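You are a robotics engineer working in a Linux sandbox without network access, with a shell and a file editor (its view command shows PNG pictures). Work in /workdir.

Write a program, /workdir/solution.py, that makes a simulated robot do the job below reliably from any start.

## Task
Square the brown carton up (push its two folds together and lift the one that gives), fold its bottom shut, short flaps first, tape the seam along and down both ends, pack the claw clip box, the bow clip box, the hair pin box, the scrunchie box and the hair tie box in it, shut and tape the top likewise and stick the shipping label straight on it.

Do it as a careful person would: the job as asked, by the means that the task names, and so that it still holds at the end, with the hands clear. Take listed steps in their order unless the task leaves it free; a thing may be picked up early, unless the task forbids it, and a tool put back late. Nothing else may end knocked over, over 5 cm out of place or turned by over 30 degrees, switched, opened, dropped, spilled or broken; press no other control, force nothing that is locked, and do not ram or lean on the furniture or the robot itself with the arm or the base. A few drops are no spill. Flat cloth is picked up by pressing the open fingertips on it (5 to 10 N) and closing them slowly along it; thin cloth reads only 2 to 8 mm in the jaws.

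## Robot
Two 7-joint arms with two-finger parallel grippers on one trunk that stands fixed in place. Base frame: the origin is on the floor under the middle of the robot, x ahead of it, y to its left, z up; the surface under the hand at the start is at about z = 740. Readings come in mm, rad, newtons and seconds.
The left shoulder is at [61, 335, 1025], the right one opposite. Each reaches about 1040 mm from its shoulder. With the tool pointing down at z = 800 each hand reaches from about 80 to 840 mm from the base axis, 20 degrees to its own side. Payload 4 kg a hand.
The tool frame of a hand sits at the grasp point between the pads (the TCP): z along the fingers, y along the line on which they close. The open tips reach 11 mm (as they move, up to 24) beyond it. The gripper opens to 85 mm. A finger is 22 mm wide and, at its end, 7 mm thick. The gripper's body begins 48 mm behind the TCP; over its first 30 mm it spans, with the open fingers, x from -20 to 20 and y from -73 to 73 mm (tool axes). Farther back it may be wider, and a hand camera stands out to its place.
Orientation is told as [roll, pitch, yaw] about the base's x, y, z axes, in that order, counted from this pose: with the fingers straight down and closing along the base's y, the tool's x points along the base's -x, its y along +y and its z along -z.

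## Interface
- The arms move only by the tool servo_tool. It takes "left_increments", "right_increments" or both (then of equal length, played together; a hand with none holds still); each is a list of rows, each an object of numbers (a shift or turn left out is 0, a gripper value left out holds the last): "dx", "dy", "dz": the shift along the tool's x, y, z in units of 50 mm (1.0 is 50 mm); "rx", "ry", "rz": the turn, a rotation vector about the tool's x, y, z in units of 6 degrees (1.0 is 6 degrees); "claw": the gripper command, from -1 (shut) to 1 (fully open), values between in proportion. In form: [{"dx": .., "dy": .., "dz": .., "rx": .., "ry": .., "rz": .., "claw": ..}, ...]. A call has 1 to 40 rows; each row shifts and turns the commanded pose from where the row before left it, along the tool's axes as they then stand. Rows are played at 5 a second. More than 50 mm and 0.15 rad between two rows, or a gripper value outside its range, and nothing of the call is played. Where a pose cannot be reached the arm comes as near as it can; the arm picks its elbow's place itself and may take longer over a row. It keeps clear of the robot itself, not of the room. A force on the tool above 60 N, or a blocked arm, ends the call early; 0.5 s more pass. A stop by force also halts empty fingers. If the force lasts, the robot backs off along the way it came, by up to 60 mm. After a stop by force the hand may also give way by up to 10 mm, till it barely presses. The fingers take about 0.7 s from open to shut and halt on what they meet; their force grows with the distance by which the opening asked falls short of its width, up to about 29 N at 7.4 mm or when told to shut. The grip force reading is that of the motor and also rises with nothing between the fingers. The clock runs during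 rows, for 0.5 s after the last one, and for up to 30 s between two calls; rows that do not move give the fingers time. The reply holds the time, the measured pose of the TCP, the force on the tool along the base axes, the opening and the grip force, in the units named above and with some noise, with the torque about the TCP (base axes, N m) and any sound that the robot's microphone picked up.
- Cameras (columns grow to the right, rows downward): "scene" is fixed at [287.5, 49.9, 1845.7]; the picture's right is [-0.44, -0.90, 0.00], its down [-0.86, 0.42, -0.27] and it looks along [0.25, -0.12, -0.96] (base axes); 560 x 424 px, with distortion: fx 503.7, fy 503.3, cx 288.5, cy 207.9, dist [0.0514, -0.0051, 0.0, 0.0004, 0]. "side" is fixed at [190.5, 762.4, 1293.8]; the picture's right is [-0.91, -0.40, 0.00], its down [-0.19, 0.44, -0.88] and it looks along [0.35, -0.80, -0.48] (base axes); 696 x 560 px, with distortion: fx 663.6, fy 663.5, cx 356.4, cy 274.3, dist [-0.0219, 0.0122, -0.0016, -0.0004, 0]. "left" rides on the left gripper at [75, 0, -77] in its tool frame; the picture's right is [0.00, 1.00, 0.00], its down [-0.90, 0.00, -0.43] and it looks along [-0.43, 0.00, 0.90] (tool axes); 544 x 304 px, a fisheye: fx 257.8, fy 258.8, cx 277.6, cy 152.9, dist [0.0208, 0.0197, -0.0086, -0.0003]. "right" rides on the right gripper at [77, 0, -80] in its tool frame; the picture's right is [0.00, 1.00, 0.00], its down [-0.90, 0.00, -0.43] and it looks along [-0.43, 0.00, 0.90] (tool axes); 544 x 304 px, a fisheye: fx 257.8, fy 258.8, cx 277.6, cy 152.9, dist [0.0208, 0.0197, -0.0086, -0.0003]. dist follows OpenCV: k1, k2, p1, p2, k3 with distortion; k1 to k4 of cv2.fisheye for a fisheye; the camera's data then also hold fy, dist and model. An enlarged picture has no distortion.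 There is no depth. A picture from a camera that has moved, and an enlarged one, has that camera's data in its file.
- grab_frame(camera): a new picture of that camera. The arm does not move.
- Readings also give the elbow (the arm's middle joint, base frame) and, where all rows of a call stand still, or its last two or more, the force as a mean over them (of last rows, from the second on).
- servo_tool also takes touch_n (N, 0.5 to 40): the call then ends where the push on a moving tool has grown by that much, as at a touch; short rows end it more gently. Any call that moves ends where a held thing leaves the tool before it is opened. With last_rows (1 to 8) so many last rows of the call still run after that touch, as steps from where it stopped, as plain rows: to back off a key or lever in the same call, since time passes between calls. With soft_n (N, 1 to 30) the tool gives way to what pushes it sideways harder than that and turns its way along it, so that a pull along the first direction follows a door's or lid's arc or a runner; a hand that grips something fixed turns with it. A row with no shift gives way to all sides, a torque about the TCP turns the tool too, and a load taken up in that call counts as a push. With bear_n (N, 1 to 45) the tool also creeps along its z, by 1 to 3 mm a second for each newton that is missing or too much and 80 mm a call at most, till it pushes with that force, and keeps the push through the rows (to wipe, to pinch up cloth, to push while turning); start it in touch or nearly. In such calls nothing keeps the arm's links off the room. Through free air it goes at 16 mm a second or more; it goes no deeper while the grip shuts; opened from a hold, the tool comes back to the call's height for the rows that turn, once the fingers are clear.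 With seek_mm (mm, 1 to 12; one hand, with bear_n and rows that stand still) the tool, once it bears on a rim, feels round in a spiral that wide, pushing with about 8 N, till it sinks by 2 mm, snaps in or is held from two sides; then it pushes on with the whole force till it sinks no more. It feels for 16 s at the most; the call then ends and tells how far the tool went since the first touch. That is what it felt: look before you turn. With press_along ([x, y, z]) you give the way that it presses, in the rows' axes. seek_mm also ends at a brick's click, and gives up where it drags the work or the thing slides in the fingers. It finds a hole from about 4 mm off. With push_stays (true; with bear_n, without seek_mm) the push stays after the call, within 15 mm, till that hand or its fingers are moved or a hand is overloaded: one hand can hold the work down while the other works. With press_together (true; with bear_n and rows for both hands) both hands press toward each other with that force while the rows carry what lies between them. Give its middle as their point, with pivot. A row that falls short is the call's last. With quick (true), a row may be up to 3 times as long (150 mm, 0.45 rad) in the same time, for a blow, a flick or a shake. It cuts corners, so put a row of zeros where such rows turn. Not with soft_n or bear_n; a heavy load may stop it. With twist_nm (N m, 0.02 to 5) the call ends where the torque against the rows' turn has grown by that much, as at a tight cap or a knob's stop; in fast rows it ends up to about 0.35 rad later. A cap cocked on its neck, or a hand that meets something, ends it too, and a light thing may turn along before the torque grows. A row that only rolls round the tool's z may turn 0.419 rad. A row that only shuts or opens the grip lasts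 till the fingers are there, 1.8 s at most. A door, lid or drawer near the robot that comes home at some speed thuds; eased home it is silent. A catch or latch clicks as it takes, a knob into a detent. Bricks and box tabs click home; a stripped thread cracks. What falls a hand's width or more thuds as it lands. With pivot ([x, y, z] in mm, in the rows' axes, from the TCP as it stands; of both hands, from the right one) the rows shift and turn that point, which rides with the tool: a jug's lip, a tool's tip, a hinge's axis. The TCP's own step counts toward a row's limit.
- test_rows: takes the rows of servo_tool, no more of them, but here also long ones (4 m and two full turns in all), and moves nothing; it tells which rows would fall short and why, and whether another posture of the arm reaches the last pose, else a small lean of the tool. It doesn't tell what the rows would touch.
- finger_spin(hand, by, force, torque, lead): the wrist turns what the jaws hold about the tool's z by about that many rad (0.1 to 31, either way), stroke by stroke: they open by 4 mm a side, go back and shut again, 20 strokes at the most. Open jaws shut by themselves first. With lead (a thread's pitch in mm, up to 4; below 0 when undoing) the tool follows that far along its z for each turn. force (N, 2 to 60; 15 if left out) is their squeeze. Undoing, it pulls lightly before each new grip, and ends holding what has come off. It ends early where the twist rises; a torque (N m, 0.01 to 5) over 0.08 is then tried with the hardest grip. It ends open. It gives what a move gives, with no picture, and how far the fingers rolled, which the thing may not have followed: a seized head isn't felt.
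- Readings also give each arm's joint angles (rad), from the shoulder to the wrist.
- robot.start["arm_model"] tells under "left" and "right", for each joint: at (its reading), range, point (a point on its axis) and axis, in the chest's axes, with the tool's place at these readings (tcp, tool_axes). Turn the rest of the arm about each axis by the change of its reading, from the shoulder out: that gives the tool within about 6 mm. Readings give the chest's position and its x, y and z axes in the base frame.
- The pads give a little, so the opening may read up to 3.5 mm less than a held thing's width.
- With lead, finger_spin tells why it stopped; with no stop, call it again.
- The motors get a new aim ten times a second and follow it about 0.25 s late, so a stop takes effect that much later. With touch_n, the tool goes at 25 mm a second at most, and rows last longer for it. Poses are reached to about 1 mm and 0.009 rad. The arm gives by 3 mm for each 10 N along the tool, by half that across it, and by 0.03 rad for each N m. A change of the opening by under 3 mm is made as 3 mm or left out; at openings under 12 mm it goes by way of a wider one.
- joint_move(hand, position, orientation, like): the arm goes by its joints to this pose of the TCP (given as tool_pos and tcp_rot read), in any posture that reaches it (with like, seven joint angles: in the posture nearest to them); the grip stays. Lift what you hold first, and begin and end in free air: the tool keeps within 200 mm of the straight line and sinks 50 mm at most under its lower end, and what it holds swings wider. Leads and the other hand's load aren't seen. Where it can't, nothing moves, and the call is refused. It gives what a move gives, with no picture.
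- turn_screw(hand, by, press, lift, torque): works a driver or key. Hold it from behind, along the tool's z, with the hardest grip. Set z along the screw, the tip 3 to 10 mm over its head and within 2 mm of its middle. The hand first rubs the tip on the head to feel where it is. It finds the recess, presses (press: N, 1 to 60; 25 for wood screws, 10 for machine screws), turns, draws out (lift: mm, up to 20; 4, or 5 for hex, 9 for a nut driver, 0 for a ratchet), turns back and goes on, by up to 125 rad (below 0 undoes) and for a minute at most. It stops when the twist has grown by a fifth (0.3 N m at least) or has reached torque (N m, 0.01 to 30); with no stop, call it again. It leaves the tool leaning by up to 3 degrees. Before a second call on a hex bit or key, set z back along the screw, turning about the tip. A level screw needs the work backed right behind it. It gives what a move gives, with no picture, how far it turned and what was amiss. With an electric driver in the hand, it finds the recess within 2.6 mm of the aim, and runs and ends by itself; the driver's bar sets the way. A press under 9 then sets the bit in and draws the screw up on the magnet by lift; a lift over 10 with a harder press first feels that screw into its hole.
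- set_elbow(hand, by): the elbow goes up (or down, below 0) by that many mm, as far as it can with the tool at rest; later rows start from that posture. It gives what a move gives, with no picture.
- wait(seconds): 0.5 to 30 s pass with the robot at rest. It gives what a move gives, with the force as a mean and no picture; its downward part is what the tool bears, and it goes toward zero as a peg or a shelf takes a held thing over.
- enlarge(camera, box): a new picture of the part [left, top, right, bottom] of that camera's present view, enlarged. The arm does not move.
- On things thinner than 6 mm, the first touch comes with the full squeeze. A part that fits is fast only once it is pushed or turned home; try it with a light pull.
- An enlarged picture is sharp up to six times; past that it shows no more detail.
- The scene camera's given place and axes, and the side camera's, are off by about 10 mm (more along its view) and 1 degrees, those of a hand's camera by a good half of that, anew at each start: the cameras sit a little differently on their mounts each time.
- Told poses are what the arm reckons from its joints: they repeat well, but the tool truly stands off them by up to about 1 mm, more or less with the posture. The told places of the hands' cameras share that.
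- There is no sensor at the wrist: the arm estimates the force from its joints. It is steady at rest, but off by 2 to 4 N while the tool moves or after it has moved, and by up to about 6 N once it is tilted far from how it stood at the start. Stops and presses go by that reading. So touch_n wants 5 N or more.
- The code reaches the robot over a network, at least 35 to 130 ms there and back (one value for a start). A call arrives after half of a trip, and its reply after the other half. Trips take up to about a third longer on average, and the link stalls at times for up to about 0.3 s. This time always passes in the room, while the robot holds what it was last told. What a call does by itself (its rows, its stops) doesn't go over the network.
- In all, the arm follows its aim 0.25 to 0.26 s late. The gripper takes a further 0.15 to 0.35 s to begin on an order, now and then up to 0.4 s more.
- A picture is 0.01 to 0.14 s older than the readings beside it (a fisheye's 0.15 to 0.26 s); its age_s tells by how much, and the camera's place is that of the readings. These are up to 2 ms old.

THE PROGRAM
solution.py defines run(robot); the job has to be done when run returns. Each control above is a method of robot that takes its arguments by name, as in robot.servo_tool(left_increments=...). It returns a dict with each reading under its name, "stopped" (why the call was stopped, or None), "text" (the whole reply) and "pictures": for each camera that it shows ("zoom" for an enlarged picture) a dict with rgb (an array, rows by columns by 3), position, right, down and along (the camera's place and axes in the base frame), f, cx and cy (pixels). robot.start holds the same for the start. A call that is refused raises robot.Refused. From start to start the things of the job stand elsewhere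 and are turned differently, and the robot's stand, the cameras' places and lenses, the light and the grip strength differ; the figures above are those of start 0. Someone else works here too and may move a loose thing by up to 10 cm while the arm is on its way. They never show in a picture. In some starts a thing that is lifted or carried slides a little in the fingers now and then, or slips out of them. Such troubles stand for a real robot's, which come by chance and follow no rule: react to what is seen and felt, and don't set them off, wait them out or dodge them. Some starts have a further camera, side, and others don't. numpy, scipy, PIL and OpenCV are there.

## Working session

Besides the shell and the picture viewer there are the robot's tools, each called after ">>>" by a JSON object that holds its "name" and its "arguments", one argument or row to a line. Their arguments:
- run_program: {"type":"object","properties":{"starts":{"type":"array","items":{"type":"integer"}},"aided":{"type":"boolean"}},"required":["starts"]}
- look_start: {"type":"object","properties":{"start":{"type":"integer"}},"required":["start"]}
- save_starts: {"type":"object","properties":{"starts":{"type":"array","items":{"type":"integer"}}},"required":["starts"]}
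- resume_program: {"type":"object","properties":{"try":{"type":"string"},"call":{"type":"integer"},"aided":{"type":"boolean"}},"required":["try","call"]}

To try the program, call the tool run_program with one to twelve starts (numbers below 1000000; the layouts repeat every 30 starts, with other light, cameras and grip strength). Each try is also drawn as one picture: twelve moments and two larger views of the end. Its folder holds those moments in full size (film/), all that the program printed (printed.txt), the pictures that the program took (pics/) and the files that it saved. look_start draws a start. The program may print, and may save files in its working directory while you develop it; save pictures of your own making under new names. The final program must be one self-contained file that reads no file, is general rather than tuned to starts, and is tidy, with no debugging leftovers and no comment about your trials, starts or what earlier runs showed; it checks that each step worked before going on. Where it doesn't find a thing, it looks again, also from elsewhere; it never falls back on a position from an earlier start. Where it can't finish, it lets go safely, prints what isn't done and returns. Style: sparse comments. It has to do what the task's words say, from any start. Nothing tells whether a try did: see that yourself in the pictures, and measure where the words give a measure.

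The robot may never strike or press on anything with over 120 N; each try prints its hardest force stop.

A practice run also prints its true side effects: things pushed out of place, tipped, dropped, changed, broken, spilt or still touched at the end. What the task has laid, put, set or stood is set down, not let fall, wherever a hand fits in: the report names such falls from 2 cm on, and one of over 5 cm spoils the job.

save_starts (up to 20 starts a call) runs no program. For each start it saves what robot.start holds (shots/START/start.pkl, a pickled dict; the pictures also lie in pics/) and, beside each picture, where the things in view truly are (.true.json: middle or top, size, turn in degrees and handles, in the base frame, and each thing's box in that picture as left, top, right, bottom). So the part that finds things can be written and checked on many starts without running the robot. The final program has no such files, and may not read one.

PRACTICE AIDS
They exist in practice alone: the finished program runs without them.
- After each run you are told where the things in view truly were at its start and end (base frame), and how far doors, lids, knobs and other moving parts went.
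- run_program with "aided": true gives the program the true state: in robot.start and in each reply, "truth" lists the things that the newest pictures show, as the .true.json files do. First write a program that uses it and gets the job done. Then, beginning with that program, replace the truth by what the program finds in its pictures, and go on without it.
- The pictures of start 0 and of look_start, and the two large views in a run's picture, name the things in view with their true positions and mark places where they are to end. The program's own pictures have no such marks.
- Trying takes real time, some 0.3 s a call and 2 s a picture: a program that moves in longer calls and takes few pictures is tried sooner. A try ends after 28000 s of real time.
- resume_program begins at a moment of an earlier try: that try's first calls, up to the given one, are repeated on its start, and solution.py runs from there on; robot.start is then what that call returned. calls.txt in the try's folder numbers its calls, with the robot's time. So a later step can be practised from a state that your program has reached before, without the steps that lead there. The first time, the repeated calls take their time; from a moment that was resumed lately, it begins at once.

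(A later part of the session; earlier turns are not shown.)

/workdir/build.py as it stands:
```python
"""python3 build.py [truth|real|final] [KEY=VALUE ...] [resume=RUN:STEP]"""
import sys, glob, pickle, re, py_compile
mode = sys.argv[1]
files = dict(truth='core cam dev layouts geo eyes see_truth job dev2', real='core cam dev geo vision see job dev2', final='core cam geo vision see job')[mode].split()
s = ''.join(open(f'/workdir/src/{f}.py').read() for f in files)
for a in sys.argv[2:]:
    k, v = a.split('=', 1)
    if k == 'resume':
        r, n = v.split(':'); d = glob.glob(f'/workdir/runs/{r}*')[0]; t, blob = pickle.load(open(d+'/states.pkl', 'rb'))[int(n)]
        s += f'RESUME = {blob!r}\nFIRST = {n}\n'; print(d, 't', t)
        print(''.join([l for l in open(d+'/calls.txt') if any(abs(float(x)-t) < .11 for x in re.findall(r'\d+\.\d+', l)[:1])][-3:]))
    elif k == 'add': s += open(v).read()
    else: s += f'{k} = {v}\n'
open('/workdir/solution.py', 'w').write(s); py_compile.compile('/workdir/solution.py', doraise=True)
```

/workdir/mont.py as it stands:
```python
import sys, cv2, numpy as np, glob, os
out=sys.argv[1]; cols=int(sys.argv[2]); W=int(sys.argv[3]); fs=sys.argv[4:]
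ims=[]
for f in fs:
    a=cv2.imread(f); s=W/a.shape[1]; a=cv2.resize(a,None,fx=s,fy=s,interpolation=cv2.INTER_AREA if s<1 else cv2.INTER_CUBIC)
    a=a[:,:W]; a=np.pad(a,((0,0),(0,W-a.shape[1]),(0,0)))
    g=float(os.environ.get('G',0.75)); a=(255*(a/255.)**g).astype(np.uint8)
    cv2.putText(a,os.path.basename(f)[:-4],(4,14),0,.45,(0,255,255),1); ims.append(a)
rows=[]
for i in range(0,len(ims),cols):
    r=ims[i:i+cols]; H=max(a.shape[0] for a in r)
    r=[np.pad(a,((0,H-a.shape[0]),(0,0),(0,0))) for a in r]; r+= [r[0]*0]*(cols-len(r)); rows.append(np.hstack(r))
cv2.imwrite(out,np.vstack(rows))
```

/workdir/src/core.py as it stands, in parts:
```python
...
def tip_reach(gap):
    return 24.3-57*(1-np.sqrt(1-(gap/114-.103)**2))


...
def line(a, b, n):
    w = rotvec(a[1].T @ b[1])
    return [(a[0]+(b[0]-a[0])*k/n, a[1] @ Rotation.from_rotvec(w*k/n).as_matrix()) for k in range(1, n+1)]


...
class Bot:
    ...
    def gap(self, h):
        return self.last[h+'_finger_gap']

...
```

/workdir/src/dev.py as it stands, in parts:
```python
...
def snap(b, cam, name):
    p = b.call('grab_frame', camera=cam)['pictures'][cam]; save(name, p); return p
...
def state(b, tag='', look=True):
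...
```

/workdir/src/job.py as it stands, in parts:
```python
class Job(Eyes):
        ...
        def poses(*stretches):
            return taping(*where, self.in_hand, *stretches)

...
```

```bash
cd /workdir && cat src/core.py && cat src/cam.py src/eyes.py src/see_truth.py src/dev.py src/dev2.py
```

```text
import re

import cv2
import numpy as np
from scipy.optimize import least_squares
from scipy.spatial.transform import Rotation

DEG = np.pi/180
X, Y, Z = np.eye(3)
DOWN = np.diag([-1., 1., -1.])
HANDS = ('left', 'right')
TABLE = 740.


class Failed(Exception):
    pass


def V(*a):
    return np.array(a, float)


def norm(v):
    return np.linalg.norm(v, axis=-1)


def unit(v):
    return v/norm(v)[..., None]


def level(v):
    return unit(V(v[0], v[1], 0))


def heading(deg):
    return V(np.cos(deg*DEG), np.sin(deg*DEG), 0)


def bearing(v):
    return np.arctan2(v[1], v[0])/DEG


def across(v):
    return np.cross(Z, v)


def wrap(deg, period=360):
    return (deg+period/2) % period-period/2


def at_height(p, z):
    return V(p[0], p[1], z)


def turn(axis, deg):
    return Rotation.from_rotvec(unit(axis)*deg*DEG).as_matrix()


def rotvec(R):
    return Rotation.from_matrix(R).as_rotvec()


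def frame(z, x):
    z = unit(z)
    x = unit(x-z*(z @ x))
    return np.column_stack([x, np.cross(z, x), z])


def first_good(options, score, good=30):
    """The first option that scores well, or else the best."""
    scored = []
    for option in options:
        scored.append((score(option), option))
        if scored[-1][0] >= good:
            return option
    return max(scored, key=lambda s: s[0])[1]


def tip_reach(gap):
    return 24.3-57*(1-np.sqrt(1-(gap/114-.103)**2))


def at_tip(tip, R, gap=0.):
    return tip-R[:, 2]*tip_reach(gap), R


def shift(pose, d):
    return pose[0]+d, pose[1]


def steps_between(a, b, step, angle):
    return max(1, int(np.ceil(max(norm(b[0]-a[0])/step, norm(rotvec(a[1].T @ b[1]))/DEG/angle)-1e-6)))


def line(a, b, n):
    w = rotvec(a[1].T @ b[1])
    return [(a[0]+(b[0]-a[0])*k/n, a[1] @ Rotation.from_rotvec(w*k/n).as_matrix()) for k in range(1, n+1)]


def dense(start, ways, step=40., angle=8.):
    """Fills in rows between the given poses, equally many for each hand."""
    out = {h: [] for h in ways}
    for k in range(max(map(len, ways.values()))):
        ends = {h: (out[h][-1] if out[h] else start[h], w[min(k, len(w)-1)]) for h, w in ways.items()}
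        n = max(steps_between(*e, step, angle) for e in ends.values())
        for h, e in ends.items():
            out[h] += line(*e, n)
    return out


class Arm:
    """Kinematics for many postures at once."""
    RADII = V(58, 60, 52, 52, 58, 50, 48)
    HAND = V((0, 0, 0, 20), (0, 0, -105, 45), (0, 40, -65, 30), (0, -40, -65, 30), (76, 0, -85, 24))

    def __init__(self, start, hand):
        m = start['arm_model'][hand]
        origin, axes = V(*start['chest position']), np.array(start['chest axes']).T
        self.zero = V(*m['at'])
        self.low, self.high = np.array(m['range']).T
        self.points = np.array(m['point']) @ axes.T+origin
        self.axes = unit(np.array(m['axis'])) @ axes.T
        self.tcp, self.tool = axes @ m['tcp']+origin, axes @ np.array(m['tool_axes']).T
        self.cross = np.array([np.cross(a, np.eye(3)).T for a in self.axes])
        self.shoulder = self.points[1]
        self.load = np.zeros((0, 4))

    def forward(self, Q):
        d = (Q-self.zero)[:, :, None, None]
        turns = np.eye(3)+np.sin(d)*self.cross+(1-np.cos(d))*(self.cross @ self.cross)
        R, t = np.tile(np.eye(3), (len(Q), 1, 1)), np.zeros((len(Q), 3))
        P, A = [], []
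        for i in range(7):
            P.append(R @ self.points[i]+t)
            A.append(R @ self.axes[i])
            R = R @ turns[:, i]
            t = P[-1]-R @ self.points[i]
        return R @ self.tcp+t, R @ self.tool, np.stack(P, 1), np.stack(A, 1)

    def solve(self, Q, pose, rounds):
        """Moves the joints as little as possible, as the arm's own control does."""
        for k in range(rounds+1):
            p, R, P, A = self.forward(Q)
            e = np.c_[(pose[0]-p)/300, rotvec(pose[1] @ R.transpose(0, 2, 1))]
            if k == rounds:
                return Q, norm(e)
            Jt = np.concatenate([np.cross(A, p[:, None]-P)/300, A], 2)
            dq = (Jt @ np.linalg.solve(Jt.transpose(0, 2, 1) @ Jt+1e-3*np.eye(6), e[..., None]))[..., 0]
            dq *= np.minimum(1, .4/(np.abs(dq).max(1, keepdims=True)+1e-9))
            Q = np.clip(Q+dq, self.low, self.high)

    def balls(self, Q):
        """Middles and radii of balls that cover the links, the fingertips, the hand and its load."""
        p, R, P, _ = self.forward(Q)
        shoulder, elbow, wrist, flange = P[:, 1], P[:, 3], P[:, 5], P[:, 6]
        links = np.stack([.4*shoulder+.6*elbow, elbow, (2*elbow+wrist)/3, (elbow+2*wrist)/3, wrist, (wrist+flange)/2, flange], 1)
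        hand = np.r_[self.HAND, self.load]
        return np.concatenate([links, p[:, None]+hand[:, :3] @ R.transpose(0, 2, 1)], 1), np.r_[self.RADII, hand[:, 3]]


class Room:
    """What the arms must keep clear of: the table, the wall on its right, and boxes around things."""

    def __init__(self):
        self.wall, self.edge = -500., 200.
        self.boxes = {}
        self.put('pole', V(-35, 0, 0), 0, (80, 80, 1200))

    def put(self, name, middle, yaw, size):
        self.boxes[name] = at_height(middle, TABLE), turn(Z, yaw), V(size[0]/2, size[1]/2, size[2])

    def distance(self, P, skip=()):
        d = P[..., 1]-self.wall
        if 'table' not in skip:
            d = np.minimum(d, P[..., 2]-TABLE)
        for name, (middle, R, half) in self.boxes.items():
            if name.split()[0] not in skip:
                o = np.abs((P-middle) @ R)-half
                d = np.minimum(d, norm(np.maximum(o, 0))+np.minimum(o.max(-1), 0))
        return d


class Bot:
    """Moves the arms along poses, each a place and a rotation matrix."""

    def __init__(self, robot):
        self.robot, self.last = robot, robot.start
        self.arm = {h: Arm(robot.start, h) for h in HANDS}
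        self.room = Room()
        self.random = np.random.default_rng(0)
        self.aim = {h: self.pose(h) for h in HANDS}
        self.heard, self.carrying = '', set()

    def call(self, name, **args):
        reply = getattr(self.robot, name)(**args)
        if 'left_tool_pos' in reply:
            self.last = reply
        self.heard += ' '.join(row for row in reply['text'].split('\n') if row.startswith('heard'))
        return reply

    def pose(self, h):
        return V(*self.last[h+'_tool_pos']), Rotation.from_euler('xyz', self.last[h+'_tcp_rot']).as_matrix() @ DOWN

    def joints(self, h):
        return V(*self.last[h+'_joint angles'])

    def force(self, h):
        return V(*self.last[h+'_wrist_force'])

    def gap(self, h):
        return self.last[h+'_finger_gap']

    def lag(self, h):
        """How far the tool stands off its aim, which grows with the force on it."""
        return self.pose(h)[0]-self.aim[h][0]

    def wait(self, seconds):
        self.call('wait', seconds=seconds)

    def rows(self, h, path, gap):
        rows, (p, R) = [], self.aim[h]
        for q, S in path:
            values = np.r_[R.T @ (q-p)/50, rotvec(R.T @ S)/DEG/6]
            rows.append(dict(zip(('dx', 'dy', 'dz', 'rx', 'ry', 'rz'), values.tolist())))
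            p, R = q, S
        if gap is not None:
            rows[0]['claw'] = float(np.clip(gap/42.5-1, -1, 1))
        return rows

    def rows_off_wall(self, path):
        arm, Q = self.arm['right'], self.joints('right')[None]
        for k, pose in enumerate(path):
            Q, _ = arm.solve(Q, pose, 2)
            if arm.balls(Q)[0][0, 1, 1] < self.room.wall+68:
                return k
        return len(path)

    def play(self, paths, gaps, **options):
        """Plays the rows; tells whether an expected touch ended them."""
        done, total = 0, len(next(iter(paths.values())))
        while done < total:
            n = min(40, total-done)
            if 'right' in paths and self.rows_off_wall(paths['right'][done:done+n]) < n:
                self.call('set_elbow', hand='right', by=300)
                n = max(self.rows_off_wall(paths['right'][done:done+n]), min(n, 3))
            part = {h: p[done:done+n] for h, p in paths.items()}
            increments = {h+'_increments': self.rows(h, p, gaps.get(h)) for h, p in part.items()}
            reply = self.call('servo_tool', **increments, **options)
            done += n
            short = [row for row in reply['text'].split('\n') if 'out of reach' in row]
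            trouble = reply['stopped'] or (short and short[0])
            for h, p in part.items():
                self.aim[h] = self.pose(h) if trouble else p[-1]
            if trouble:
                if 'as much as was asked' in trouble:
                    return True
                if 'left the tool' in trouble and not any(h+' hand' in trouble for h in self.carrying):
                    row = done-n+int(re.search(r'\d+', trouble)[0])
                    return self.play(dense(self.aim, {h: p[row-1:] for h, p in paths.items()}), gaps, **options)
                raise Failed(trouble)
        return False

    def go(self, h, *poses, step=40., angle=8., gap=None, **options):
        return self.play(dense(self.aim, {h: poses}, step, angle), {h: gap}, **options)

    def both(self, *pairs, step=40., angle=8., **options):
        ways = {h: [pair[i] for pair in pairs] for i, h in enumerate(HANDS)}
        return self.play(dense(self.aim, ways, step, angle), {}, **options)

    def nudge(self, h, d, **options):
        return self.go(h, shift(self.aim[h], d), **options)

    def grip(self, h, gap):
        self.play({h: [self.aim[h]]*6}, {h: gap})

    def clearance(self, h, Q, touch, alone):
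        """With touch, the hand is at work: it may meet the table and the things named."""
        B, r = self.arm[h].balls(Q)
        free = self.room.distance(B)-r
        if touch is not None:
            free[:, 5:7] = self.room.distance(B[:, 5:7], touch)-r[5:7]
            free[:, 7] = 1e3
            free[:, 8:] = self.room.distance(B[:, 8:], ('table', *touch))-r[8:]+15
        for side, arm in self.arm.items():
            trunk = np.linspace(at_height(arm.shoulder, 700), arm.shoulder, 6)
            free[:, 3:] = np.minimum(free[:, 3:], norm(B[:, 3:, None]-trunk).min(2)-r[3:]-55)
            if side != h and not alone:
                other, radii = arm.balls(self.joints(side)[None])
                free = np.minimum(free, (norm(B[:, :, None]-other[0])-radii).min(2)-r+15)
        return free.min(1)

    def hand_room(self, poses):
        """How near the gripper comes to anything but the table and the carton."""
        B = np.array([p+Arm.HAND[1:, :3] @ R.T for p, R in poses])
        return (self.room.distance(B, ('table', 'carton'))-Arm.HAND[1:, 3]).min()

    def follow(self, h, Q, start, route, touch=None, alone=False):
        """Where each posture ends on this route, and its least margin on the way."""
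        arm, margin = self.arm[h], np.full(len(Q), 1e3)
        for pose in dense({h: start}, {h: route}, 50, 10)[h]:
            Q, miss = arm.solve(Q, pose, 3)
            joint = np.minimum(Q-arm.low, arm.high-Q).min(1)*250
            margin = np.minimum.reduce([margin, joint, self.clearance(h, Q, touch, alone), 100-miss*2e4])
        return Q, margin

    def postures(self, h, route, touch, alone):
        seeds = self.random.uniform((-1.8, 0, -2, .5, -2.8, -1.9, -2.9), (1.8, 1.9, 2, 2.4, 2.8, 1.9, 2.9), (128, 7))
        seeds[0] = self.joints(h)
        Q, miss = self.arm[h].solve(seeds, route[0], 25)
        Q = Q[np.argsort(miss)[:max(1, np.sum(miss < 2e-3))]]
        return Q, self.follow(h, Q, route[0], route, touch, alone)[1]

    def ease(self, h, route, touch=('carton',), alone=True):
        """The margin that the best posture keeps on this route."""
        return self.postures(h, route, touch, alone)[1].max()

    def directly(self, h, route, touch=('carton',), alone=False):
        """The margin kept by going to the route in a straight line and along it."""
        q, there = self.follow(h, self.joints(h)[None], self.aim[h], route[:1])
        return min(there[0]+10, self.follow(h, q, route[0], route, touch, alone)[1][0])

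    def swing(self, h, A, B):
        """The margin kept by going from postures to postures by the joints."""
        return np.min([self.clearance(h, A+(B-A)*k, None, False) for k in np.linspace(.1, 1, 19)], 0)+10

    def go_round(self, h, goals):
        arm, here = self.arm[h], self.joints(h)
        goals = goals[self.random.integers(len(goals), size=300)]
        Q = np.clip((here+goals)/2+self.random.normal(0, .4, goals.shape), arm.low+.15, arm.high-.15)
        margin = np.minimum(self.swing(h, here, Q), self.swing(h, Q, goals))
        places, turns = arm.forward(Q)[:2]
        for i in np.argsort(3*np.abs(Q-here).max(1)-np.minimum(margin, 40))[:12]:
            if margin[i] > 10 and self.jump(h, (places[i], turns[i]), Q[i]):
                return

    def stage(self, h, route, gap=None, touch=('carton',), alone=False):
        """Goes to the route's first pose, in a posture that is good for all of it."""
        for detours in (2, 1, 0):
            here, best = self.joints(h), self.directly(h, route, touch, alone)
            if best >= 25:
                break
            Q, along = self.postures(h, route, touch, alone)
            margin = np.minimum(along, self.swing(h, here, Q))
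            for i in np.argsort(3*np.abs(Q-here).max(1)-np.minimum(margin, 55))[:8]:
                if margin[i] > max(best+8, min(10, along.max()-10)*bool(detours), 0) and self.jump(h, route[0], Q[i]):
                    best = margin[i]
                    break
            if best >= min(10, along.max()-10) or not detours:
                break
            self.go_round(h, Q[along > min(along.max()-10, 30)])
        if best < 0:
            raise Failed(f'the {h} arm has no clear way')
        self.go(h, route[0], gap=gap)
        return best

    def stage_both(self, pairs, gap):
        for i, h in enumerate(HANDS):
            self.stage(h, [pair[i] for pair in pairs], gap, alone=True)

    def ease_both(self, pairs):
        return min(self.ease(h, [pair[i] for pair in pairs]) for i, h in enumerate(HANDS))

    def park(self, h, gap=None):
        place = V(430, 330 if h == 'left' else max(-400, self.room.wall+215), 1110)
        poses = [(place, frame(-Z, heading(yaw))) for yaw in (0, 60, -60, 120, -120)]
        self.stage(h, [max(poses, key=lambda pose: min(self.directly(h, [pose]), 40))], gap)

    def jump(self, h, pose, like):
        angles = Rotation.from_matrix(pose[1] @ DOWN.T).as_euler('xyz')
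        try:
            reply = self.call('joint_move', hand=h, position=pose[0].tolist(), orientation=angles.tolist(), like=like.tolist())
        except self.robot.Refused:
            return False
        self.aim[h] = self.pose(h)
        if reply['stopped']:
            raise Failed(reply['stopped'])
        return True


def project(c, P):
    d = np.asarray(P, float)-c['position']
    x, y, z = d @ c['right'], d @ c['down'], d @ c['along']
    k = c.get('dist')
    if c.get('model') == 'fisheye':
        r = np.hypot(x, y)+1e-9
        t = np.arctan2(r, z)
        m = t*(1+k[0]*t**2+k[1]*t**4+k[2]*t**6+k[3]*t**8)/r
        x, y = x*m, y*m
    else:
        x, y = x/z, y/z
        if k is not None:
            r2 = x*x+y*y
            m = 1+k[0]*r2+k[1]*r2**2+k[4]*r2**3
            x, y = x*m+2*k[2]*x*y+k[3]*(r2+2*x*x), y*m+k[2]*(r2+2*y*y)+2*k[3]*x*y
    return np.stack([c['f']*x+c['cx'], c.get('fy', c['f'])*y+c['cy']], -1)


def rays(c, uv):
    uv = np.asarray(uv, float)
    K = np.array([[c['f'], 0, c['cx']], [0, c.get('fy', c['f']), c['cy']], [0, 0, 1]])
    undistort = cv2.fisheye.undistortPoints if c.get('model') == 'fisheye' else cv2.undistortPoints
    n = undistort(uv.reshape(-1, 1, 2), K, np.asarray(c.get('dist', np.zeros(5)), float)).reshape(-1, 2)
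    return unit(n[:, :1]*c['right']+n[:, 1:]*c['down']+c['along']).reshape(uv.shape[:-1]+(3,))


def on_plane(c, uv, z):
    d = rays(c, uv)
    return c['position']+d*((z-c['position'][2])/d[..., 2])[..., None]


def viewpoint(target, along, distance, up):
    """The tool pose whose camera looks at the target, with up at the picture's top."""
    R = frame(along, up) @ turn(Y, 25.5)
    return target-unit(along)*distance-R @ V(76, 0, -78), R


class Eyes(Bot):
    """Knows where the things are."""

    def __init__(self, robot):
        super().__init__(robot)
        self.mount = {h: np.zeros(6) for h in HANDS}
        self.place, self.axis, self.roll = None, -Y, 0
        self.opened = self.flaps_in = self.shut = self.gun_taken = False

    def top(self):
        return TOP_UPSIDE_DOWN if self.roll == 90 else TOP_UPRIGHT

    def picture(self, h):
        self.wait(.5)
        return self.call('grab_frame', camera=h)['pictures'][h]

    def look(self, h, target, along, distance, ups):
        """Brings the hand's camera to see the target clear of the fingers."""
        poses = [viewpoint(target, along, distance, up) for up in ups]
        other = HANDS[h == 'left']
        if norm((self.aim[other][0]-target)[:2]) < 330 and not self.holding_down:
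            self.park(other)
        pose = first_good(poses, lambda p: self.directly(h, [p], ()), 25)
        if self.directly(h, [pose], ()) < 25:
            pose = first_good(poses, lambda p: self.ease(h, [p], (), False))
        self.stage(h, [pose], 85, ())
        return self.picture(h)

    holding_down = False

    def note_carton(self):
        size = (220, 160, self.top()-TABLE+FLAP*np.cos(self.long_flaps*DEG)) if self.roll % 180 else (220, 240, 160)
        self.room.put('carton', self.place, bearing(self.axis), size)

    long_flaps = short_flaps = 0

    def note_gun(self, roller, axes):
        yaw = bearing(axes[:, 0])
        self.room.put('gun handle', roller+axes @ V(-225, 30, 0), yaw, (150, 26, 46))
        self.room.put('gun roll', roller+axes @ V(-108, 58, 0), yaw, (104, 104, 58))
        self.room.put('gun roller', roller+axes @ V(-25, 10, 0), yaw, (78, 48, 58))

    def note_leaflet(self, middle, yaw):
        R = turn(Z, yaw) @ turn(X, -33)
        self.room.boxes['leaflet'] = at_height(middle, TABLE+133)+R[:, 1]*60, R, V(212, 62, 160)

    def note_grip(self):
        p, R = self.in_hand
        balls = V((0, 0, 0, 28), (-108, 58, 0, 56), (-270, 30, 0, 25))
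        self.arm['left'].load = np.c_[(balls[:, :3]-p) @ R, balls[:, 3]]

    def survey_views(self, h):
        s = 1 if h == 'left' else -1
        target = V(500, 130 if h == 'left' else -210, TABLE)
        views = ((0, 0, 0), (20, 180, 45), (15, -90, 90), (25, 90, -20), (0, 0, -80), (22, 0, -125))
        return [self.look(h, target, heading(s*side)*np.sin(tilt*DEG)-Z*np.cos(tilt*DEG), 420, [heading(s*up)])
                for tilt, side, up in views]

class Eyes(Eyes):
    def tr(self, name):
        return TRUTH[name]
    def survey(self):
        B, r = self.arm['right'].balls(self.joints('right')[None])
        self.room.wall = min(-500, (B[0, :, 1]-r).min()-25)
        self.room.put('things', V(560, 0, 0), 0, (700, 1300, 110)); self.room.put('leaflet', V(880, 0, 0), 0, (300, 900, 265))
        self.park('right', 85); self.survey_views('left'); self.park('left'); self.survey_views('right')
        del self.room.boxes['things']
        L = LAYOUT or layout(); self.room.edge, self.room.wall = L[0], L[1]
        l = TRUTH.get('carton leaflet') or dict(centre=(L[0]+500, L[1]+650, 873), yaw=-90); self.note_leaflet(V(*l['centre']), l['yaw'])
        t = self.tr('white order tray'); self.room.put('tray', V(*t['centre']), t['yaw'], (215, 205, 38))
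        l = self.tr('shipping label'); self.label = V(*l['centre']); a = heading(l['yaw']+90); self.room.put('feeder', self.label+a*60, bearing(a), (110, 100, 106))
        self.gun = self.gun_truth(); self.note_gun(*self.gun)
        c = self.tr('brown carton'); self.place, self.axis = at_height(c['centre'], TABLE), heading(c['yaw'])
    def gun_truth(self):
        g = self.tr('blue tape gun'); G = turn(Z, g['yaw']); return at_height(g['handles'][0], GUN_AXIS)+G @ V(237.5, -30, 0), G
    def see_flat(self):
        v = across(self.axis); self.look('left', self.place+73*self.axis-40*v, -Z, 400, [v, -v])
        if REAL: c = self.tr('brown carton'); self.place, self.axis = at_height(c['centre'], TABLE), heading(c['yaw'])
        return self.place-105*self.axis, self.axis
    looked = False; seen = 0
    def see_lying(self):
        v = across(self.axis); self.room.put('carton', self.place+50*self.axis, bearing(self.axis), (330, 240, 160))
        self.look('left', self.place+50*Z, v*.5-Z*.87, 380, [-v, self.axis, -self.axis, v])
        self.seen += 1
        if not REAL: return 38 if self.seen == 1 else 87
        c = self.tr('brown carton'); self.place, self.axis = at_height(c['centre'], TABLE), heading(c['yaw'])
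        angle = self.tr('brown carton left wall')['now']
        if angle > 84: self.place = self.place+self.axis*SHORT/2*np.cos(angle*DEG); self.note_carton()
        return angle
    def see_carton(self):
        self.note_carton(); v = across(self.axis)
        self.look('left', at_height(self.place, self.top()), -Z, 300 if self.roll == 90 else 330, [v, -self.axis, self.axis, -v])
        if REAL:
            c = self.tr('brown carton'); i = self.tr('brown carton inside'); old = self.place, self.axis
            if self.roll in (90, 270): self.place = at_height(i['top'], TABLE)
            self.axis = heading(bearing(self.axis)+wrap(c['yaw']-bearing(self.axis), 180))
            print('    carton off', self.place-old[0], '%.1f' % wrap(bearing(self.axis)-bearing(old[1])))
        self.note_carton()
    def see_gun(self):
        roller, G = self.gun; self.holding_down = True
        self.look('left', roller+G @ V(-150, 30, 0), -Z, 300, [X, -Y, Y]); self.holding_down = False
        self.gun = self.gun_truth(); self.note_gun(*self.gun); return self.gun
    def see_grip(self):
        self.picture('left'); p, R = self.pose('left'); p0, R0 = self.in_hand; s0 = np.arcsin(R0[0, 2])/DEG
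        if REAL:
            g = self.tr('blue tape gun'); A = R @ R0.T; h, m = (V(*g['handles'][0])-p) @ A, (V(*g['centre'])-p) @ A
            sag = np.arctan2(h[2]-m[2], m[0]-h[0])/DEG; S = turn(Y, sag); m = m @ S
            self.in_hand = gun_grip(s0+sag, m[0]+142, -m[2]); print('    grip slant %.0f -> %.1f' % (s0, s0+sag), self.in_hand[0], self.gap('left'), self.last['left_grip_force'])
        elif SAG: self.in_hand = gun_grip(38, 194)
        self.note_grip()
    def see_tape(self):
        t = -self.axis
        for h, n in (('right', -t), ('left', t)):
            self.look(h, at_height(self.place+108*n, self.top()-20), -n*.64-Z*.77, 220, [n, across(n), -across(n)])
    def see_box(self, name):
        t = self.tr(name); self.look('right', V(*t['centre']), -Z, 250, [X, Y, -Y, -X]); t = self.tr(name)
        return V(*t['centre']), [heading(t['yaw']), -heading(t['yaw'])]
    def see_label(self):
        self.look('left', self.label, -Z, 240, [X, -Y, Y]); l = self.tr('shipping label'); a = heading(l['yaw']+90)
        self.label = V(*l['centre']); self.room.put('feeder', self.label+a*60, bearing(a), (110, 100, 106))
        return self.label, a

import pickle, time
np.set_printoptions(precision=1, suppress=True, linewidth=200)
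TRUTH = {}; SEEN = []
_call = Bot.call
def _dev_call(self, name, **a):
    r = _call(self, name, **a)
    for t in r.get('truth', []): TRUTH[t['name']] = t
    SEEN[:] = [t['name'] for t in r.get('truth', [])]
    if name == "set_elbow": print("    set_elbow")
    if r.get('stopped') and 'left the tool' not in r['stopped']: print('    STOP', r['stopped'][:80], 't=%.0f' % r['t'], r['left_wrist_force'], r['right_wrist_force'])
    return r
Bot.call = _dev_call
_stage = Bot.stage
def _dev_stage(self, h, poses, *a, **k):
    m = _stage(self, h, poses, *a, **k)
    if m < 10: print("    stage", h, "margin %.0f" % m)
    return m
Bot.stage = _dev_stage
def save(name, p):
    cv2.imwrite(name+'.png', p['rgb'][:, :, ::-1]); pickle.dump(p, open(name+'.pkl', 'wb'))
def snap(b, cam, name):
    p = b.call('grab_frame', camera=cam)['pictures'][cam]; save(name, p); return p
def zoom_at(b, cam, P, rad, name):
    c = b.call('grab_frame', camera=cam)['pictures'][cam]; uv = project(c, P); r = rad/norm(P-c['position'])*c['f']; H, W = c['rgb'].shape[:2]
    box = [max(0, uv[0]-r), max(0, uv[1]-r*H/W), min(W, uv[0]+r), min(H, uv[1]+r*H/W)]
    try: save(name, b.call('enlarge', camera=cam, box=[int(v) for v in box])['pictures']['zoom'])
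    except b.robot.Refused: save(name, c)
def state(b, tag='', look=True):
    if look: b.call('grab_frame', camera='scene')
    s = tag+' t=%.0f' % b.last['t']
    for h in HANDS: s += ' %s%s' % (h[0], str(np.round(b.force(h)).astype(int).tolist()).replace(' ', ''))
    s += ' '+' '.join(''.join(w[0] for w in n.split()[2:])+'=%.0f' % t['now'] for n, t in sorted(TRUTH.items()) if 'now' in t and n in SEEN and abs(t['now']) > .9)
    if 'brown carton' in SEEN:
        c = TRUTH['brown carton']; s += ' | c%s y%.0f t%.0f' % (str([int(v) for v in c['centre']]).replace(' ', ''), c['yaw'], c['tilt'])
    print(s)

import sys, copy, traceback
DATA = []; STATES = {}; RESUME = None; LAST = 99; FIRST = 0; SHOT = [0]
_picture = Job.picture
def _dev_picture(self, h):
    p = _picture(self, h)
    tag = [f.name for f in traceback.extract_stack() if f.name.startswith(('see_', 'survey'))]
    DATA.append(dict(tag=tag[0] if tag else '', hand=h, pic=p, pose=self.pose(h), gap=self.gap(h), t=self.last['t'], truth=copy.deepcopy(TRUTH), seen=list(SEEN),
                     me={k: copy.deepcopy(v) for k, v in self.__dict__.items() if k not in ('robot', 'last', 'arm', 'room', 'random', 'views', 'steps', 'attempt')}))
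    return p
Job.picture = _dev_picture
def shot(b, name):
    SHOT[0] += 1
    try: zoom_at(b, 'side' if 'side' in CAMS else 'scene', at_height(b.place, 830), 260, 'z%02d_%s' % (SHOT[0], name))
    except Exception as e: print('no shot', e)
def _watch(name):
    f = getattr(Job, name)
    def g(self, *a, **k):
        try: return f(self, *a, **k)
        finally:
            if WATCH: shot(self, name)
            state(self, name, bool(WATCH))
    g.__name__ = name; setattr(Job, name, g)
WATCH = 1
for _n in 'push_folds set_creases turn_carton fold_short_flaps fold_long_flaps hold_seam take_gun run_tape put_gun_back pack stick_label'.split(): _watch(_n)
def run(robot):
    global CAMS
    if RESUME:
        d = pickle.loads(RESUME); b = Job.__new__(Job); b.carrying = set(); b.__dict__.update(d['job']); b.robot = robot; TRUTH.update(d['truth']); CAMS = d['cams']
        b.arm = {h: Arm.__new__(Arm) for h in HANDS}; b.room = Room(); b.room.__dict__.update(d['room'])
        for h in HANDS: b.arm[h].__dict__.update(d['arm'][h])
    else:
        b = Job(robot); CAMS = list(robot.start['pictures'])
        for t in robot.start.get('truth', []): TRUTH[t['name']] = t
    steps = b.steps(); count = [FIRST]; attempt = b.attempt
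    def dev_attempt(step, *a, **k):
        if step in [s[1] for s in steps] and sys._getframe(1).f_code.co_name == 'work':
            STATES[count[0]] = (b.last['t'], pickle.dumps(dict(job={k: v for k, v in b.__dict__.items() if k not in ('robot', 'arm', 'room', 'steps', 'attempt')}, truth=TRUTH, cams=CAMS, room=b.room.__dict__, arm={h: b.arm[h].__dict__ for h in HANDS})))
            print('#%d' % count[0], steps[count[0]][0], 't=%.0f' % b.last['t']); count[0] += 1
        return attempt(step, *a, **k)
    b.attempt = dev_attempt; b.steps = lambda: steps[FIRST:LAST]
    try: b.work()
    finally:
        pickle.dump(DATA, open('data.pkl', 'wb')); pickle.dump(STATES, open('states.pkl', 'wb'))
```

```bash
cd /workdir && tail -40 runs/049_start0/printed.txt; ls runs/050_start0 runs/049_start0 | head -60; python3 mont.py tmp/m.png 2 640 runs/050_start0/z*.png
```

```text
turn_carton t=590 l[-1,-1,0] r[1,0,-2] bbf=90 fbf=90 lbf=90 lw=89 rbf=90 rw=89 | c[524,-59,895] y-89 t180
    carton off [2. 2. 0.] 0.0
turn_carton t=635 l[-2,1,0] r[1,0,-4] btf=1 bw=91 lbf=90 lw=89 rtf=2 rw=89 | c[604,-58,787] y-90 t90
#8 pack the claw clip box t=635
    STOP stopped in row 4 (right hand): the force on the tool changed by as much as was a t=662 [2.4, -2.0, -0.5] [1.3, 1.0, -1.0]
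pack t=675 l[3,0,1] r[1,-1,-3] bw=91 fbf=90 ftf=-2 lw=89 rtf=1 rw=89 | c[607,-45,787] y-90 t90
#9 pack the bow clip box t=675
pack t=710 l[1,0,1] r[0,-1,-4] btf=-2 bw=91 fbf=90 ftf=-1 lw=89 rtf=-1 rw=89 | c[609,-63,787] y-91 t90
#10 pack the hair pin box t=710
    STOP stopped in row 5 (right hand): the force on the tool changed by as much as was a t=734 [0.8, -1.7, -0.3] [-0.2, -0.9, -1.6]
pack t=740 l[1,-2,0] r[0,-2,-2] btf=-2 bw=91 fbf=90 ftf=-1 lw=89 rtf=-1 rw=89 | c[609,-63,787] y-91 t90
#11 pack the scrunchie box t=740
    STOP stopped in row 4 (right hand): the force on the tool changed by as much as was a t=771 [0.7, 0.2, -0.4] [0.9, -1.9, -1.2]
pack t=776 l[0,1,0] r[0,1,-3] bbf=90 bw=91 ftf=-1 lw=89 rtf=-1 rw=89 | c[609,-63,787] y-91 t90
#12 pack the hair tie box t=776
    STOP stopped in row 9 (right hand): the force on the tool changed by as much as was a t=800 [2.9, 1.0, 0.4] [1.7, -0.5, -0.1]
pack t=805 l[2,0,1] r[2,0,-1] bw=91 fbf=90 ftf=-1 lw=89 rtf=-1 rw=89 | c[609,-63,787] y-91 t90
#13 fold the short top flaps t=805
    carton off [ 5. -4.  0.] -1.0
fold_short_flaps t=852 l[0,0,0] r[0,-1,-2] bw=91 ftf=-1 lbf=90 ltf=72 lw=89 rbf=90 rtf=73 rw=89 | c[610,-63,787] y-91 t90
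#14 turn it for taping t=852
    carton off [2. 2. 0.] -1.0
turn_carton t=878 l[2,-2,0] r[2,1,-2] bbf=90 bw=91 ftf=-1 ltf=72 lw=89 rbf=90 rtf=73 rw=89 | c[576,-118,787] y-141 t90
#15 fold the long top flaps t=878
    carton off [0. 0. 0.] 0.0
fold_long_flaps t=941 l[1,-1,1] r[1,-1,-2] btf=24 bw=91 fbf=90 ltf=80 lw=89 rbf=90 rtf=86 rw=89 | c[567,-183,787] y-170 t90
#16 tape the top t=941
    carton off [0. 0. 0.] -29.0
hold_seam t=960 l[2,0,0] r[-1,-1,5] bbf=90 btf=24 bw=91 ltf=80 lw=89 rbf=90 rtf=86 rw=89 | c[567,-183,788] y-170 t90
take_gun t=972 l[-4,-1,-1] r[0,-3,4] bbf=90 btf=25 bw=91 ltf=81 lw=89 rtf=86 rw=89 | c[567,-183,788] y-170 t90
tape_seam: the left arm has no clear way
    carton off [0. 0. 0.] 0.0
hold_seam t=1002 l[2,-2,-2] r[-1,-2,9] bbf=90 btf=26 bw=91 ltf=81 lw=89 rbf=90 rtf=86 rw=89 | c[567,-183,788] y-170 t90
take_gun t=1013 l[-1,-2,-2] r[0,-3,9] bbf=90 btf=28 bw=91 ltf=82 lw=89 rtf=87 rw=89 | c[567,-182,789] y-170 t91
tape_seam: the left arm has no clear way
    carton off [0. 0. 0.] 0.0
hold_seam t=1044 l[0,0,1] r[-3,-4,17] bbf=90 btf=26 bw=91 ltf=81 lw=88 rbf=90 rtf=86 rw=88 | c[567,-183,788] y-170 t90
take_gun t=1054 l[0,-2,-1] r[-1,-4,16] bbf=90 btf=28 bw=92 ltf=82 lw=88 rtf=87 rw=88 | c[567,-182,790] y-170 t91
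tape_seam: the left arm has no clear way
Not done: tape the top, stick the label on, clear the hands
runs/049_start0:
calls.txt
data.pkl
film
film.png
pics
printed.txt
solution.py
states.pkl
z01_hold_seam.pkl
z01_hold_seam.png
z02_take_gun.pkl
z02_take_gun.png
z03_run_tape.pkl
z03_run_tape.png
z04_put_gun_back.pkl
z04_put_gun_back.png
z05_turn_carton.pkl
z05_turn_carton.png
z06_turn_carton.pkl
z06_turn_carton.png
z07_turn_carton.pkl
z07_turn_carton.png
z08_pack.pkl
z08_pack.png
z09_pack.pkl
z09_pack.png
z10_pack.pkl
z10_pack.png
z11_pack.pkl
z11_pack.png
z12_pack.pkl
z12_pack.png
z13_fold_short_flaps.pkl
z13_fold_short_flaps.png
z14_turn_carton.pkl
z14_turn_carton.png
z15_fold_long_flaps.pkl
z15_fold_long_flaps.png
z16_hold_seam.pkl
z16_hold_seam.png
z17_take_gun.pkl
z17_take_gun.png
z18_hold_seam.pkl
z18_hold_seam.png
z19_take_gun.pkl
z19_take_gun.png
z20_hold_seam.pkl
z20_hold_seam.png
z21_take_gun.pkl
z21_take_gun.png

runs/050_start0:
calls.txt
data.pkl
film
film.png
pics
printed.txt
solution.py
```

View /workdir/tmp/m.png

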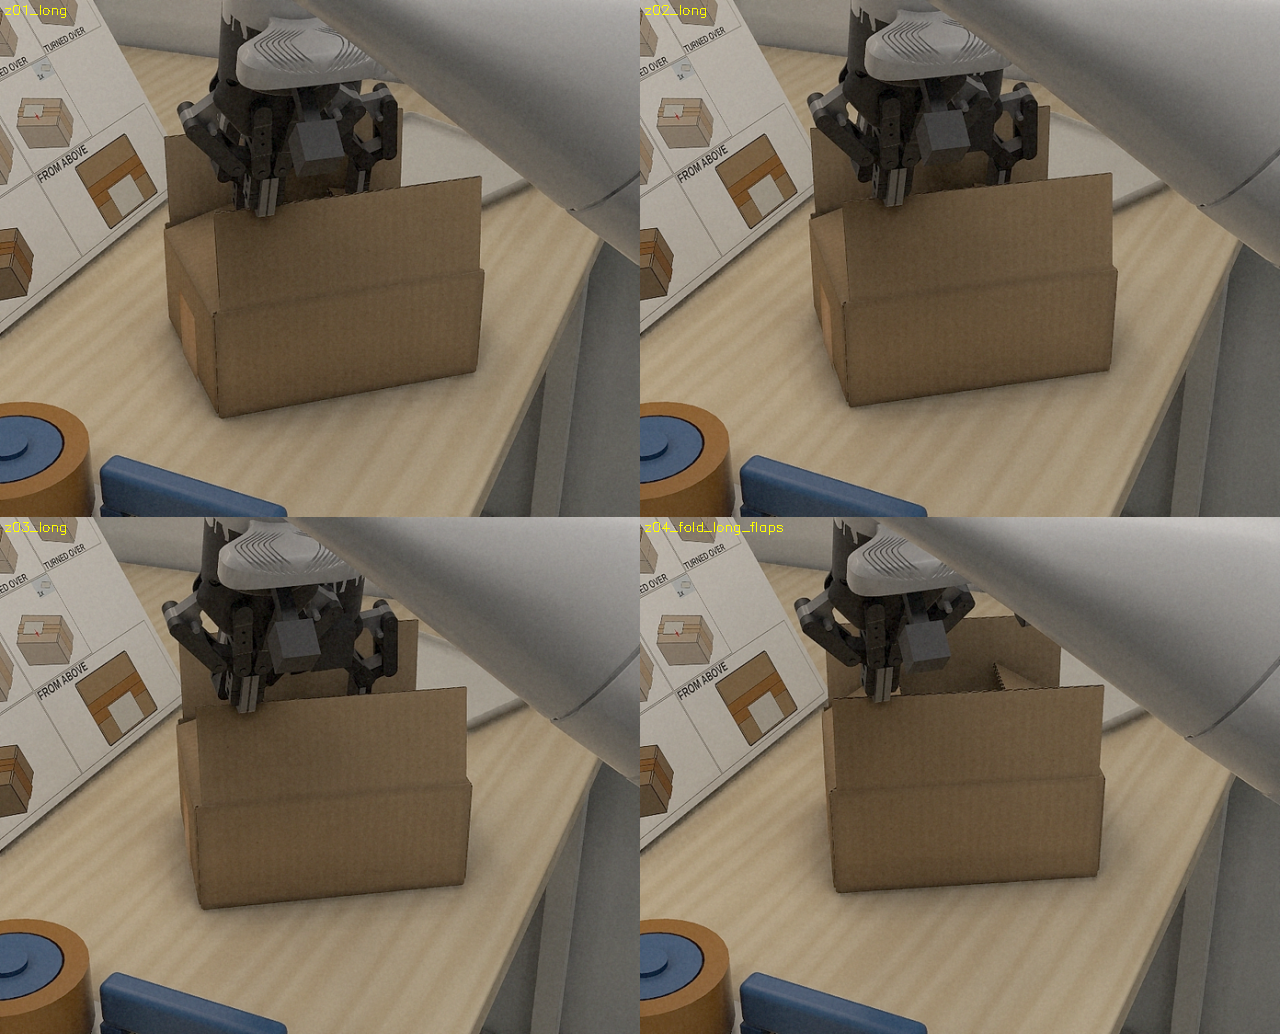

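```bash
cd /workdir && cat > exp/e29.py <<'EOF'

_go = Job.go
def go(self, h, *poses, **k):
    if sys._getframe(1).f_code.co_name == 'fold_long_flaps' and h == 'right' and k.get('step') == 6:
        for p in line(self.aim[h], poses[0], 6):
            _go(self, h, p, **k); state(self, '  hold z=%.0f gap %.0f' % (p[0][2]+tip_reach(85)*p[1][2, 2], self.gap(h)))
            snap(self, 'right', 'r%03d' % p[0][2])
        raise SystemExit
    return _go(self, h, *poses, **k)
Job.go = go
LAST = 16
EOF
python3 build.py truth add=exp/e29.py resume=049:15
```

```text
/workdir/runs/049_start0 t 877.5
425 877.5 s wait
426 877.6 s grab_frame
427 877.6 s grab_frame
```

>>> {"name": "resume_program", "arguments": {
  "try": "049_start0",
  "call": 427,
  "aided": true
}}

```text
start 0: the program ran to its end; ended at 896 s after 27 calls; force stops 0; side effects: ct carton left top is still touched; ct carton right top is still touched; picture: runs/051_start0/film.png
truly, at the start (base frame, mm): brown carton middle [535.0, -16.0, 742.0], turned -103.0 degrees; claw clip box middle [573.0, -518.0, 761.0], turned 158.0 degrees; brown carton inside top [496.0, -7.0, 818.0], turned -103.0 degrees; bow clip box middle [484.0, -477.0, 757.0], turned 153.0 degrees; hair pin box middle [604.0, -458.0, 754.0], turned 154.0 degrees; scrunchie box middle [520.0, -380.0, 761.0], turned 160.0 degrees; hair tie box middle [628.0, -398.0, 758.0], turned 157.0 degrees; shipping label middle [596.0, 381.0, 815.0], turned -107.0 degrees; white order tray middle [556.0, -439.0, 747.0], turned 156.0 degrees; brown carton left wall middle [542.0, 14.0, 748.0], turned to 2.0 degrees (shut 90.0, open 0.0); brown carton left bottom flap middle [464.0, 32.0, 748.0], turned to 0.0 degrees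 (shut 90.0, open 0.0); blue tape gun middle [596.0, 210.0, 769.0], turned -3.0 degrees; brown carton left top flap middle [619.0, -5.0, 748.0], turned to 0.0 degrees (shut 90.0, open 0.0); brown carton front bottom flap middle [453.0, 4.0, 742.0], turned to 0.0 degrees (shut 90.0, open 0.0); brown carton front top flap middle [616.0, -35.0, 742.0], turned to 0.0 degrees (shut 90.0, open 0.0); brown carton right top flap middle [572.0, -209.0, 744.0], turned to -0.0 degrees (shut 90.0, open 0.0)
truly, at the end (base frame, mm): brown carton middle [576.0, -118.0, 787.0], turned -139.0 degrees; claw clip box middle [568.0, -57.0, 764.0], turned 131.0 degrees; brown carton inside top [526.0, -60.0, 748.0], turned -139.0 degrees; bow clip box middle [499.0, -111.0, 760.0], turned 131.0 degrees; hair pin box middle [530.0, -92.0, 761.0], turned 131.0 degrees; scrunchie box middle [498.0, -26.0, 761.0], turned -47.0 degrees; hair tie box middle [575.0, -51.0, 801.0], turned 131.0 degrees; shipping label middle [596.0, 381.0, 815.0], turned -107.0 degrees; brown carton front top flap middle [577.0, -119.0, 871.0], turned to -1.4 degrees (shut 90.0, open 0.0); brown carton left top flap middle [579.0, -16.0, 839.0], turned to 75.0 degrees (shut 90.0, open 0.0); brown carton right top flap middle [472.0, -106.0, 839.0], turned to 75.5 degrees (shut 90.0, open 0.0); brown carton back top flap middle [474.0, -3.0, 871.0], turned to -0.5 degrees (shut 90.0, open 0.0); brown carton front bottom flap middle [552.0, -89.0, 742.0], turned to 90.0 degrees (shut 90.0, open 0.0); brown carton left wall middle [606.0, 9.0, 787.0], turned to 88.6 degrees (shut 90.0, open 0.0); brown carton right wall middle [444.0, -130.0, 787.0], turned to 88.6 degrees (shut 90.0, open 0.0); brown carton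 back wall middle [474.0, -3.0, 787.0], turned to 91.4 degrees (shut 90.0, open 0.0)
truly, parts that move: brown carton left wall turns from 90 (shut) to 0 (open) degrees: 2 at the start, 2 to 88.6 on the way, 88.6 at the end; brown carton left bottom flap turns from 90 (shut) to 0 (open) degrees: 0 at the start, 0 to 89.7 on the way, 89.7 at the end; brown carton left top flap turns from 90 (shut) to 0 (open) degrees: 0 at the start, 0 to 75 on the way, 75 at the end; brown carton front bottom flap turns from 90 (shut) to 0 (open) degrees: 0 at the start, 0 to 90 on the way, 90 at the end; brown carton front top flap turns from 90 (shut) to 0 (open) degrees: 0 at the start, -1.4 to 0 on the way, -1.4 at the end; brown carton right top flap turns from 90 (shut) to 0 (open) degrees: -0 at the start, -0 to 75.5 on the way, 75.5 at the end; brown carton back top flap turns from 90 (shut) to 0 (open) degrees: -0.5 at the start, -0.5 to -0.5 on the way, -0.5 at the end; brown carton back wall turns from 90 (shut) to 0 (open) degrees: 91.4 at the start, 91.4 to 91.4 on the way, 91.4 at the end
#15 fold the long top flaps t=878
    carton off [-1. -2.  0.] 2.0
  hold z=866 gap 85 t=890 l[1,-3,2] r[0,2,-1] bw=91 fbf=90 ftf=-1 ltf=57 lw=89 rtf=58 rw=89 | c[576,-118,787] y-139 t90
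  hold z=859 gap 85 t=891 l[1,-3,2] r[0,0,-2] bw=91 fbf=90 ftf=-1 ltf=57 lw=89 rtf=58 rw=89 | c[576,-118,787] y-139 t90
  hold z=852 gap 85 t=892 l[1,-3,2] r[0,2,1] bw=91 fbf=90 ftf=-1 ltf=60 lw=89 rtf=61 rw=89 | c[576,-118,787] y-139 t90
  hold z=844 gap 85 t=894 l[1,-3,2] r[1,1,0] bw=91 fbf=90 ftf=-1 ltf=64 lw=89 rtf=65 rw=89 | c[576,-118,787] y-139 t90
  hold z=837 gap 85 t=894 l[1,-3,2] r[-2,0,0] bw=91 fbf=90 ftf=-1 ltf=70 lw=89 rtf=70 rw=89 | c[576,-118,787] y-139 t90
  hold z=830 gap 85 t=896 l[1,-3,2] r[-3,0,0] bw=91 fbf=90 ftf=-1 ltf=75 lw=89 rtf=76 rw=89 | c[576,-118,787] y-139 t90
fold_long_flaps t=896 l[1,-3,2] r[-3,0,0] bw=91 fbf=90 ftf=-1 ltf=75 lw=89 rtf=76 rw=89 | c[576,-118,787] y-139 t90
```

```bash
cd /workdir && ls runs/051_start0/*.png && python3 mont.py tmp/m.png 3 544 runs/051_start0/r*.png runs/051_start0/z*.png runs/049_start0/z13*.png runs/049_start0/z14*.png
```

```text
runs/051_start0/film.png
runs/051_start0/r840.png
runs/051_start0/r847.png
runs/051_start0/r855.png
runs/051_start0/r862.png
runs/051_start0/r869.png
runs/051_start0/r876.png
runs/051_start0/z01_fold_long_flaps.png
```

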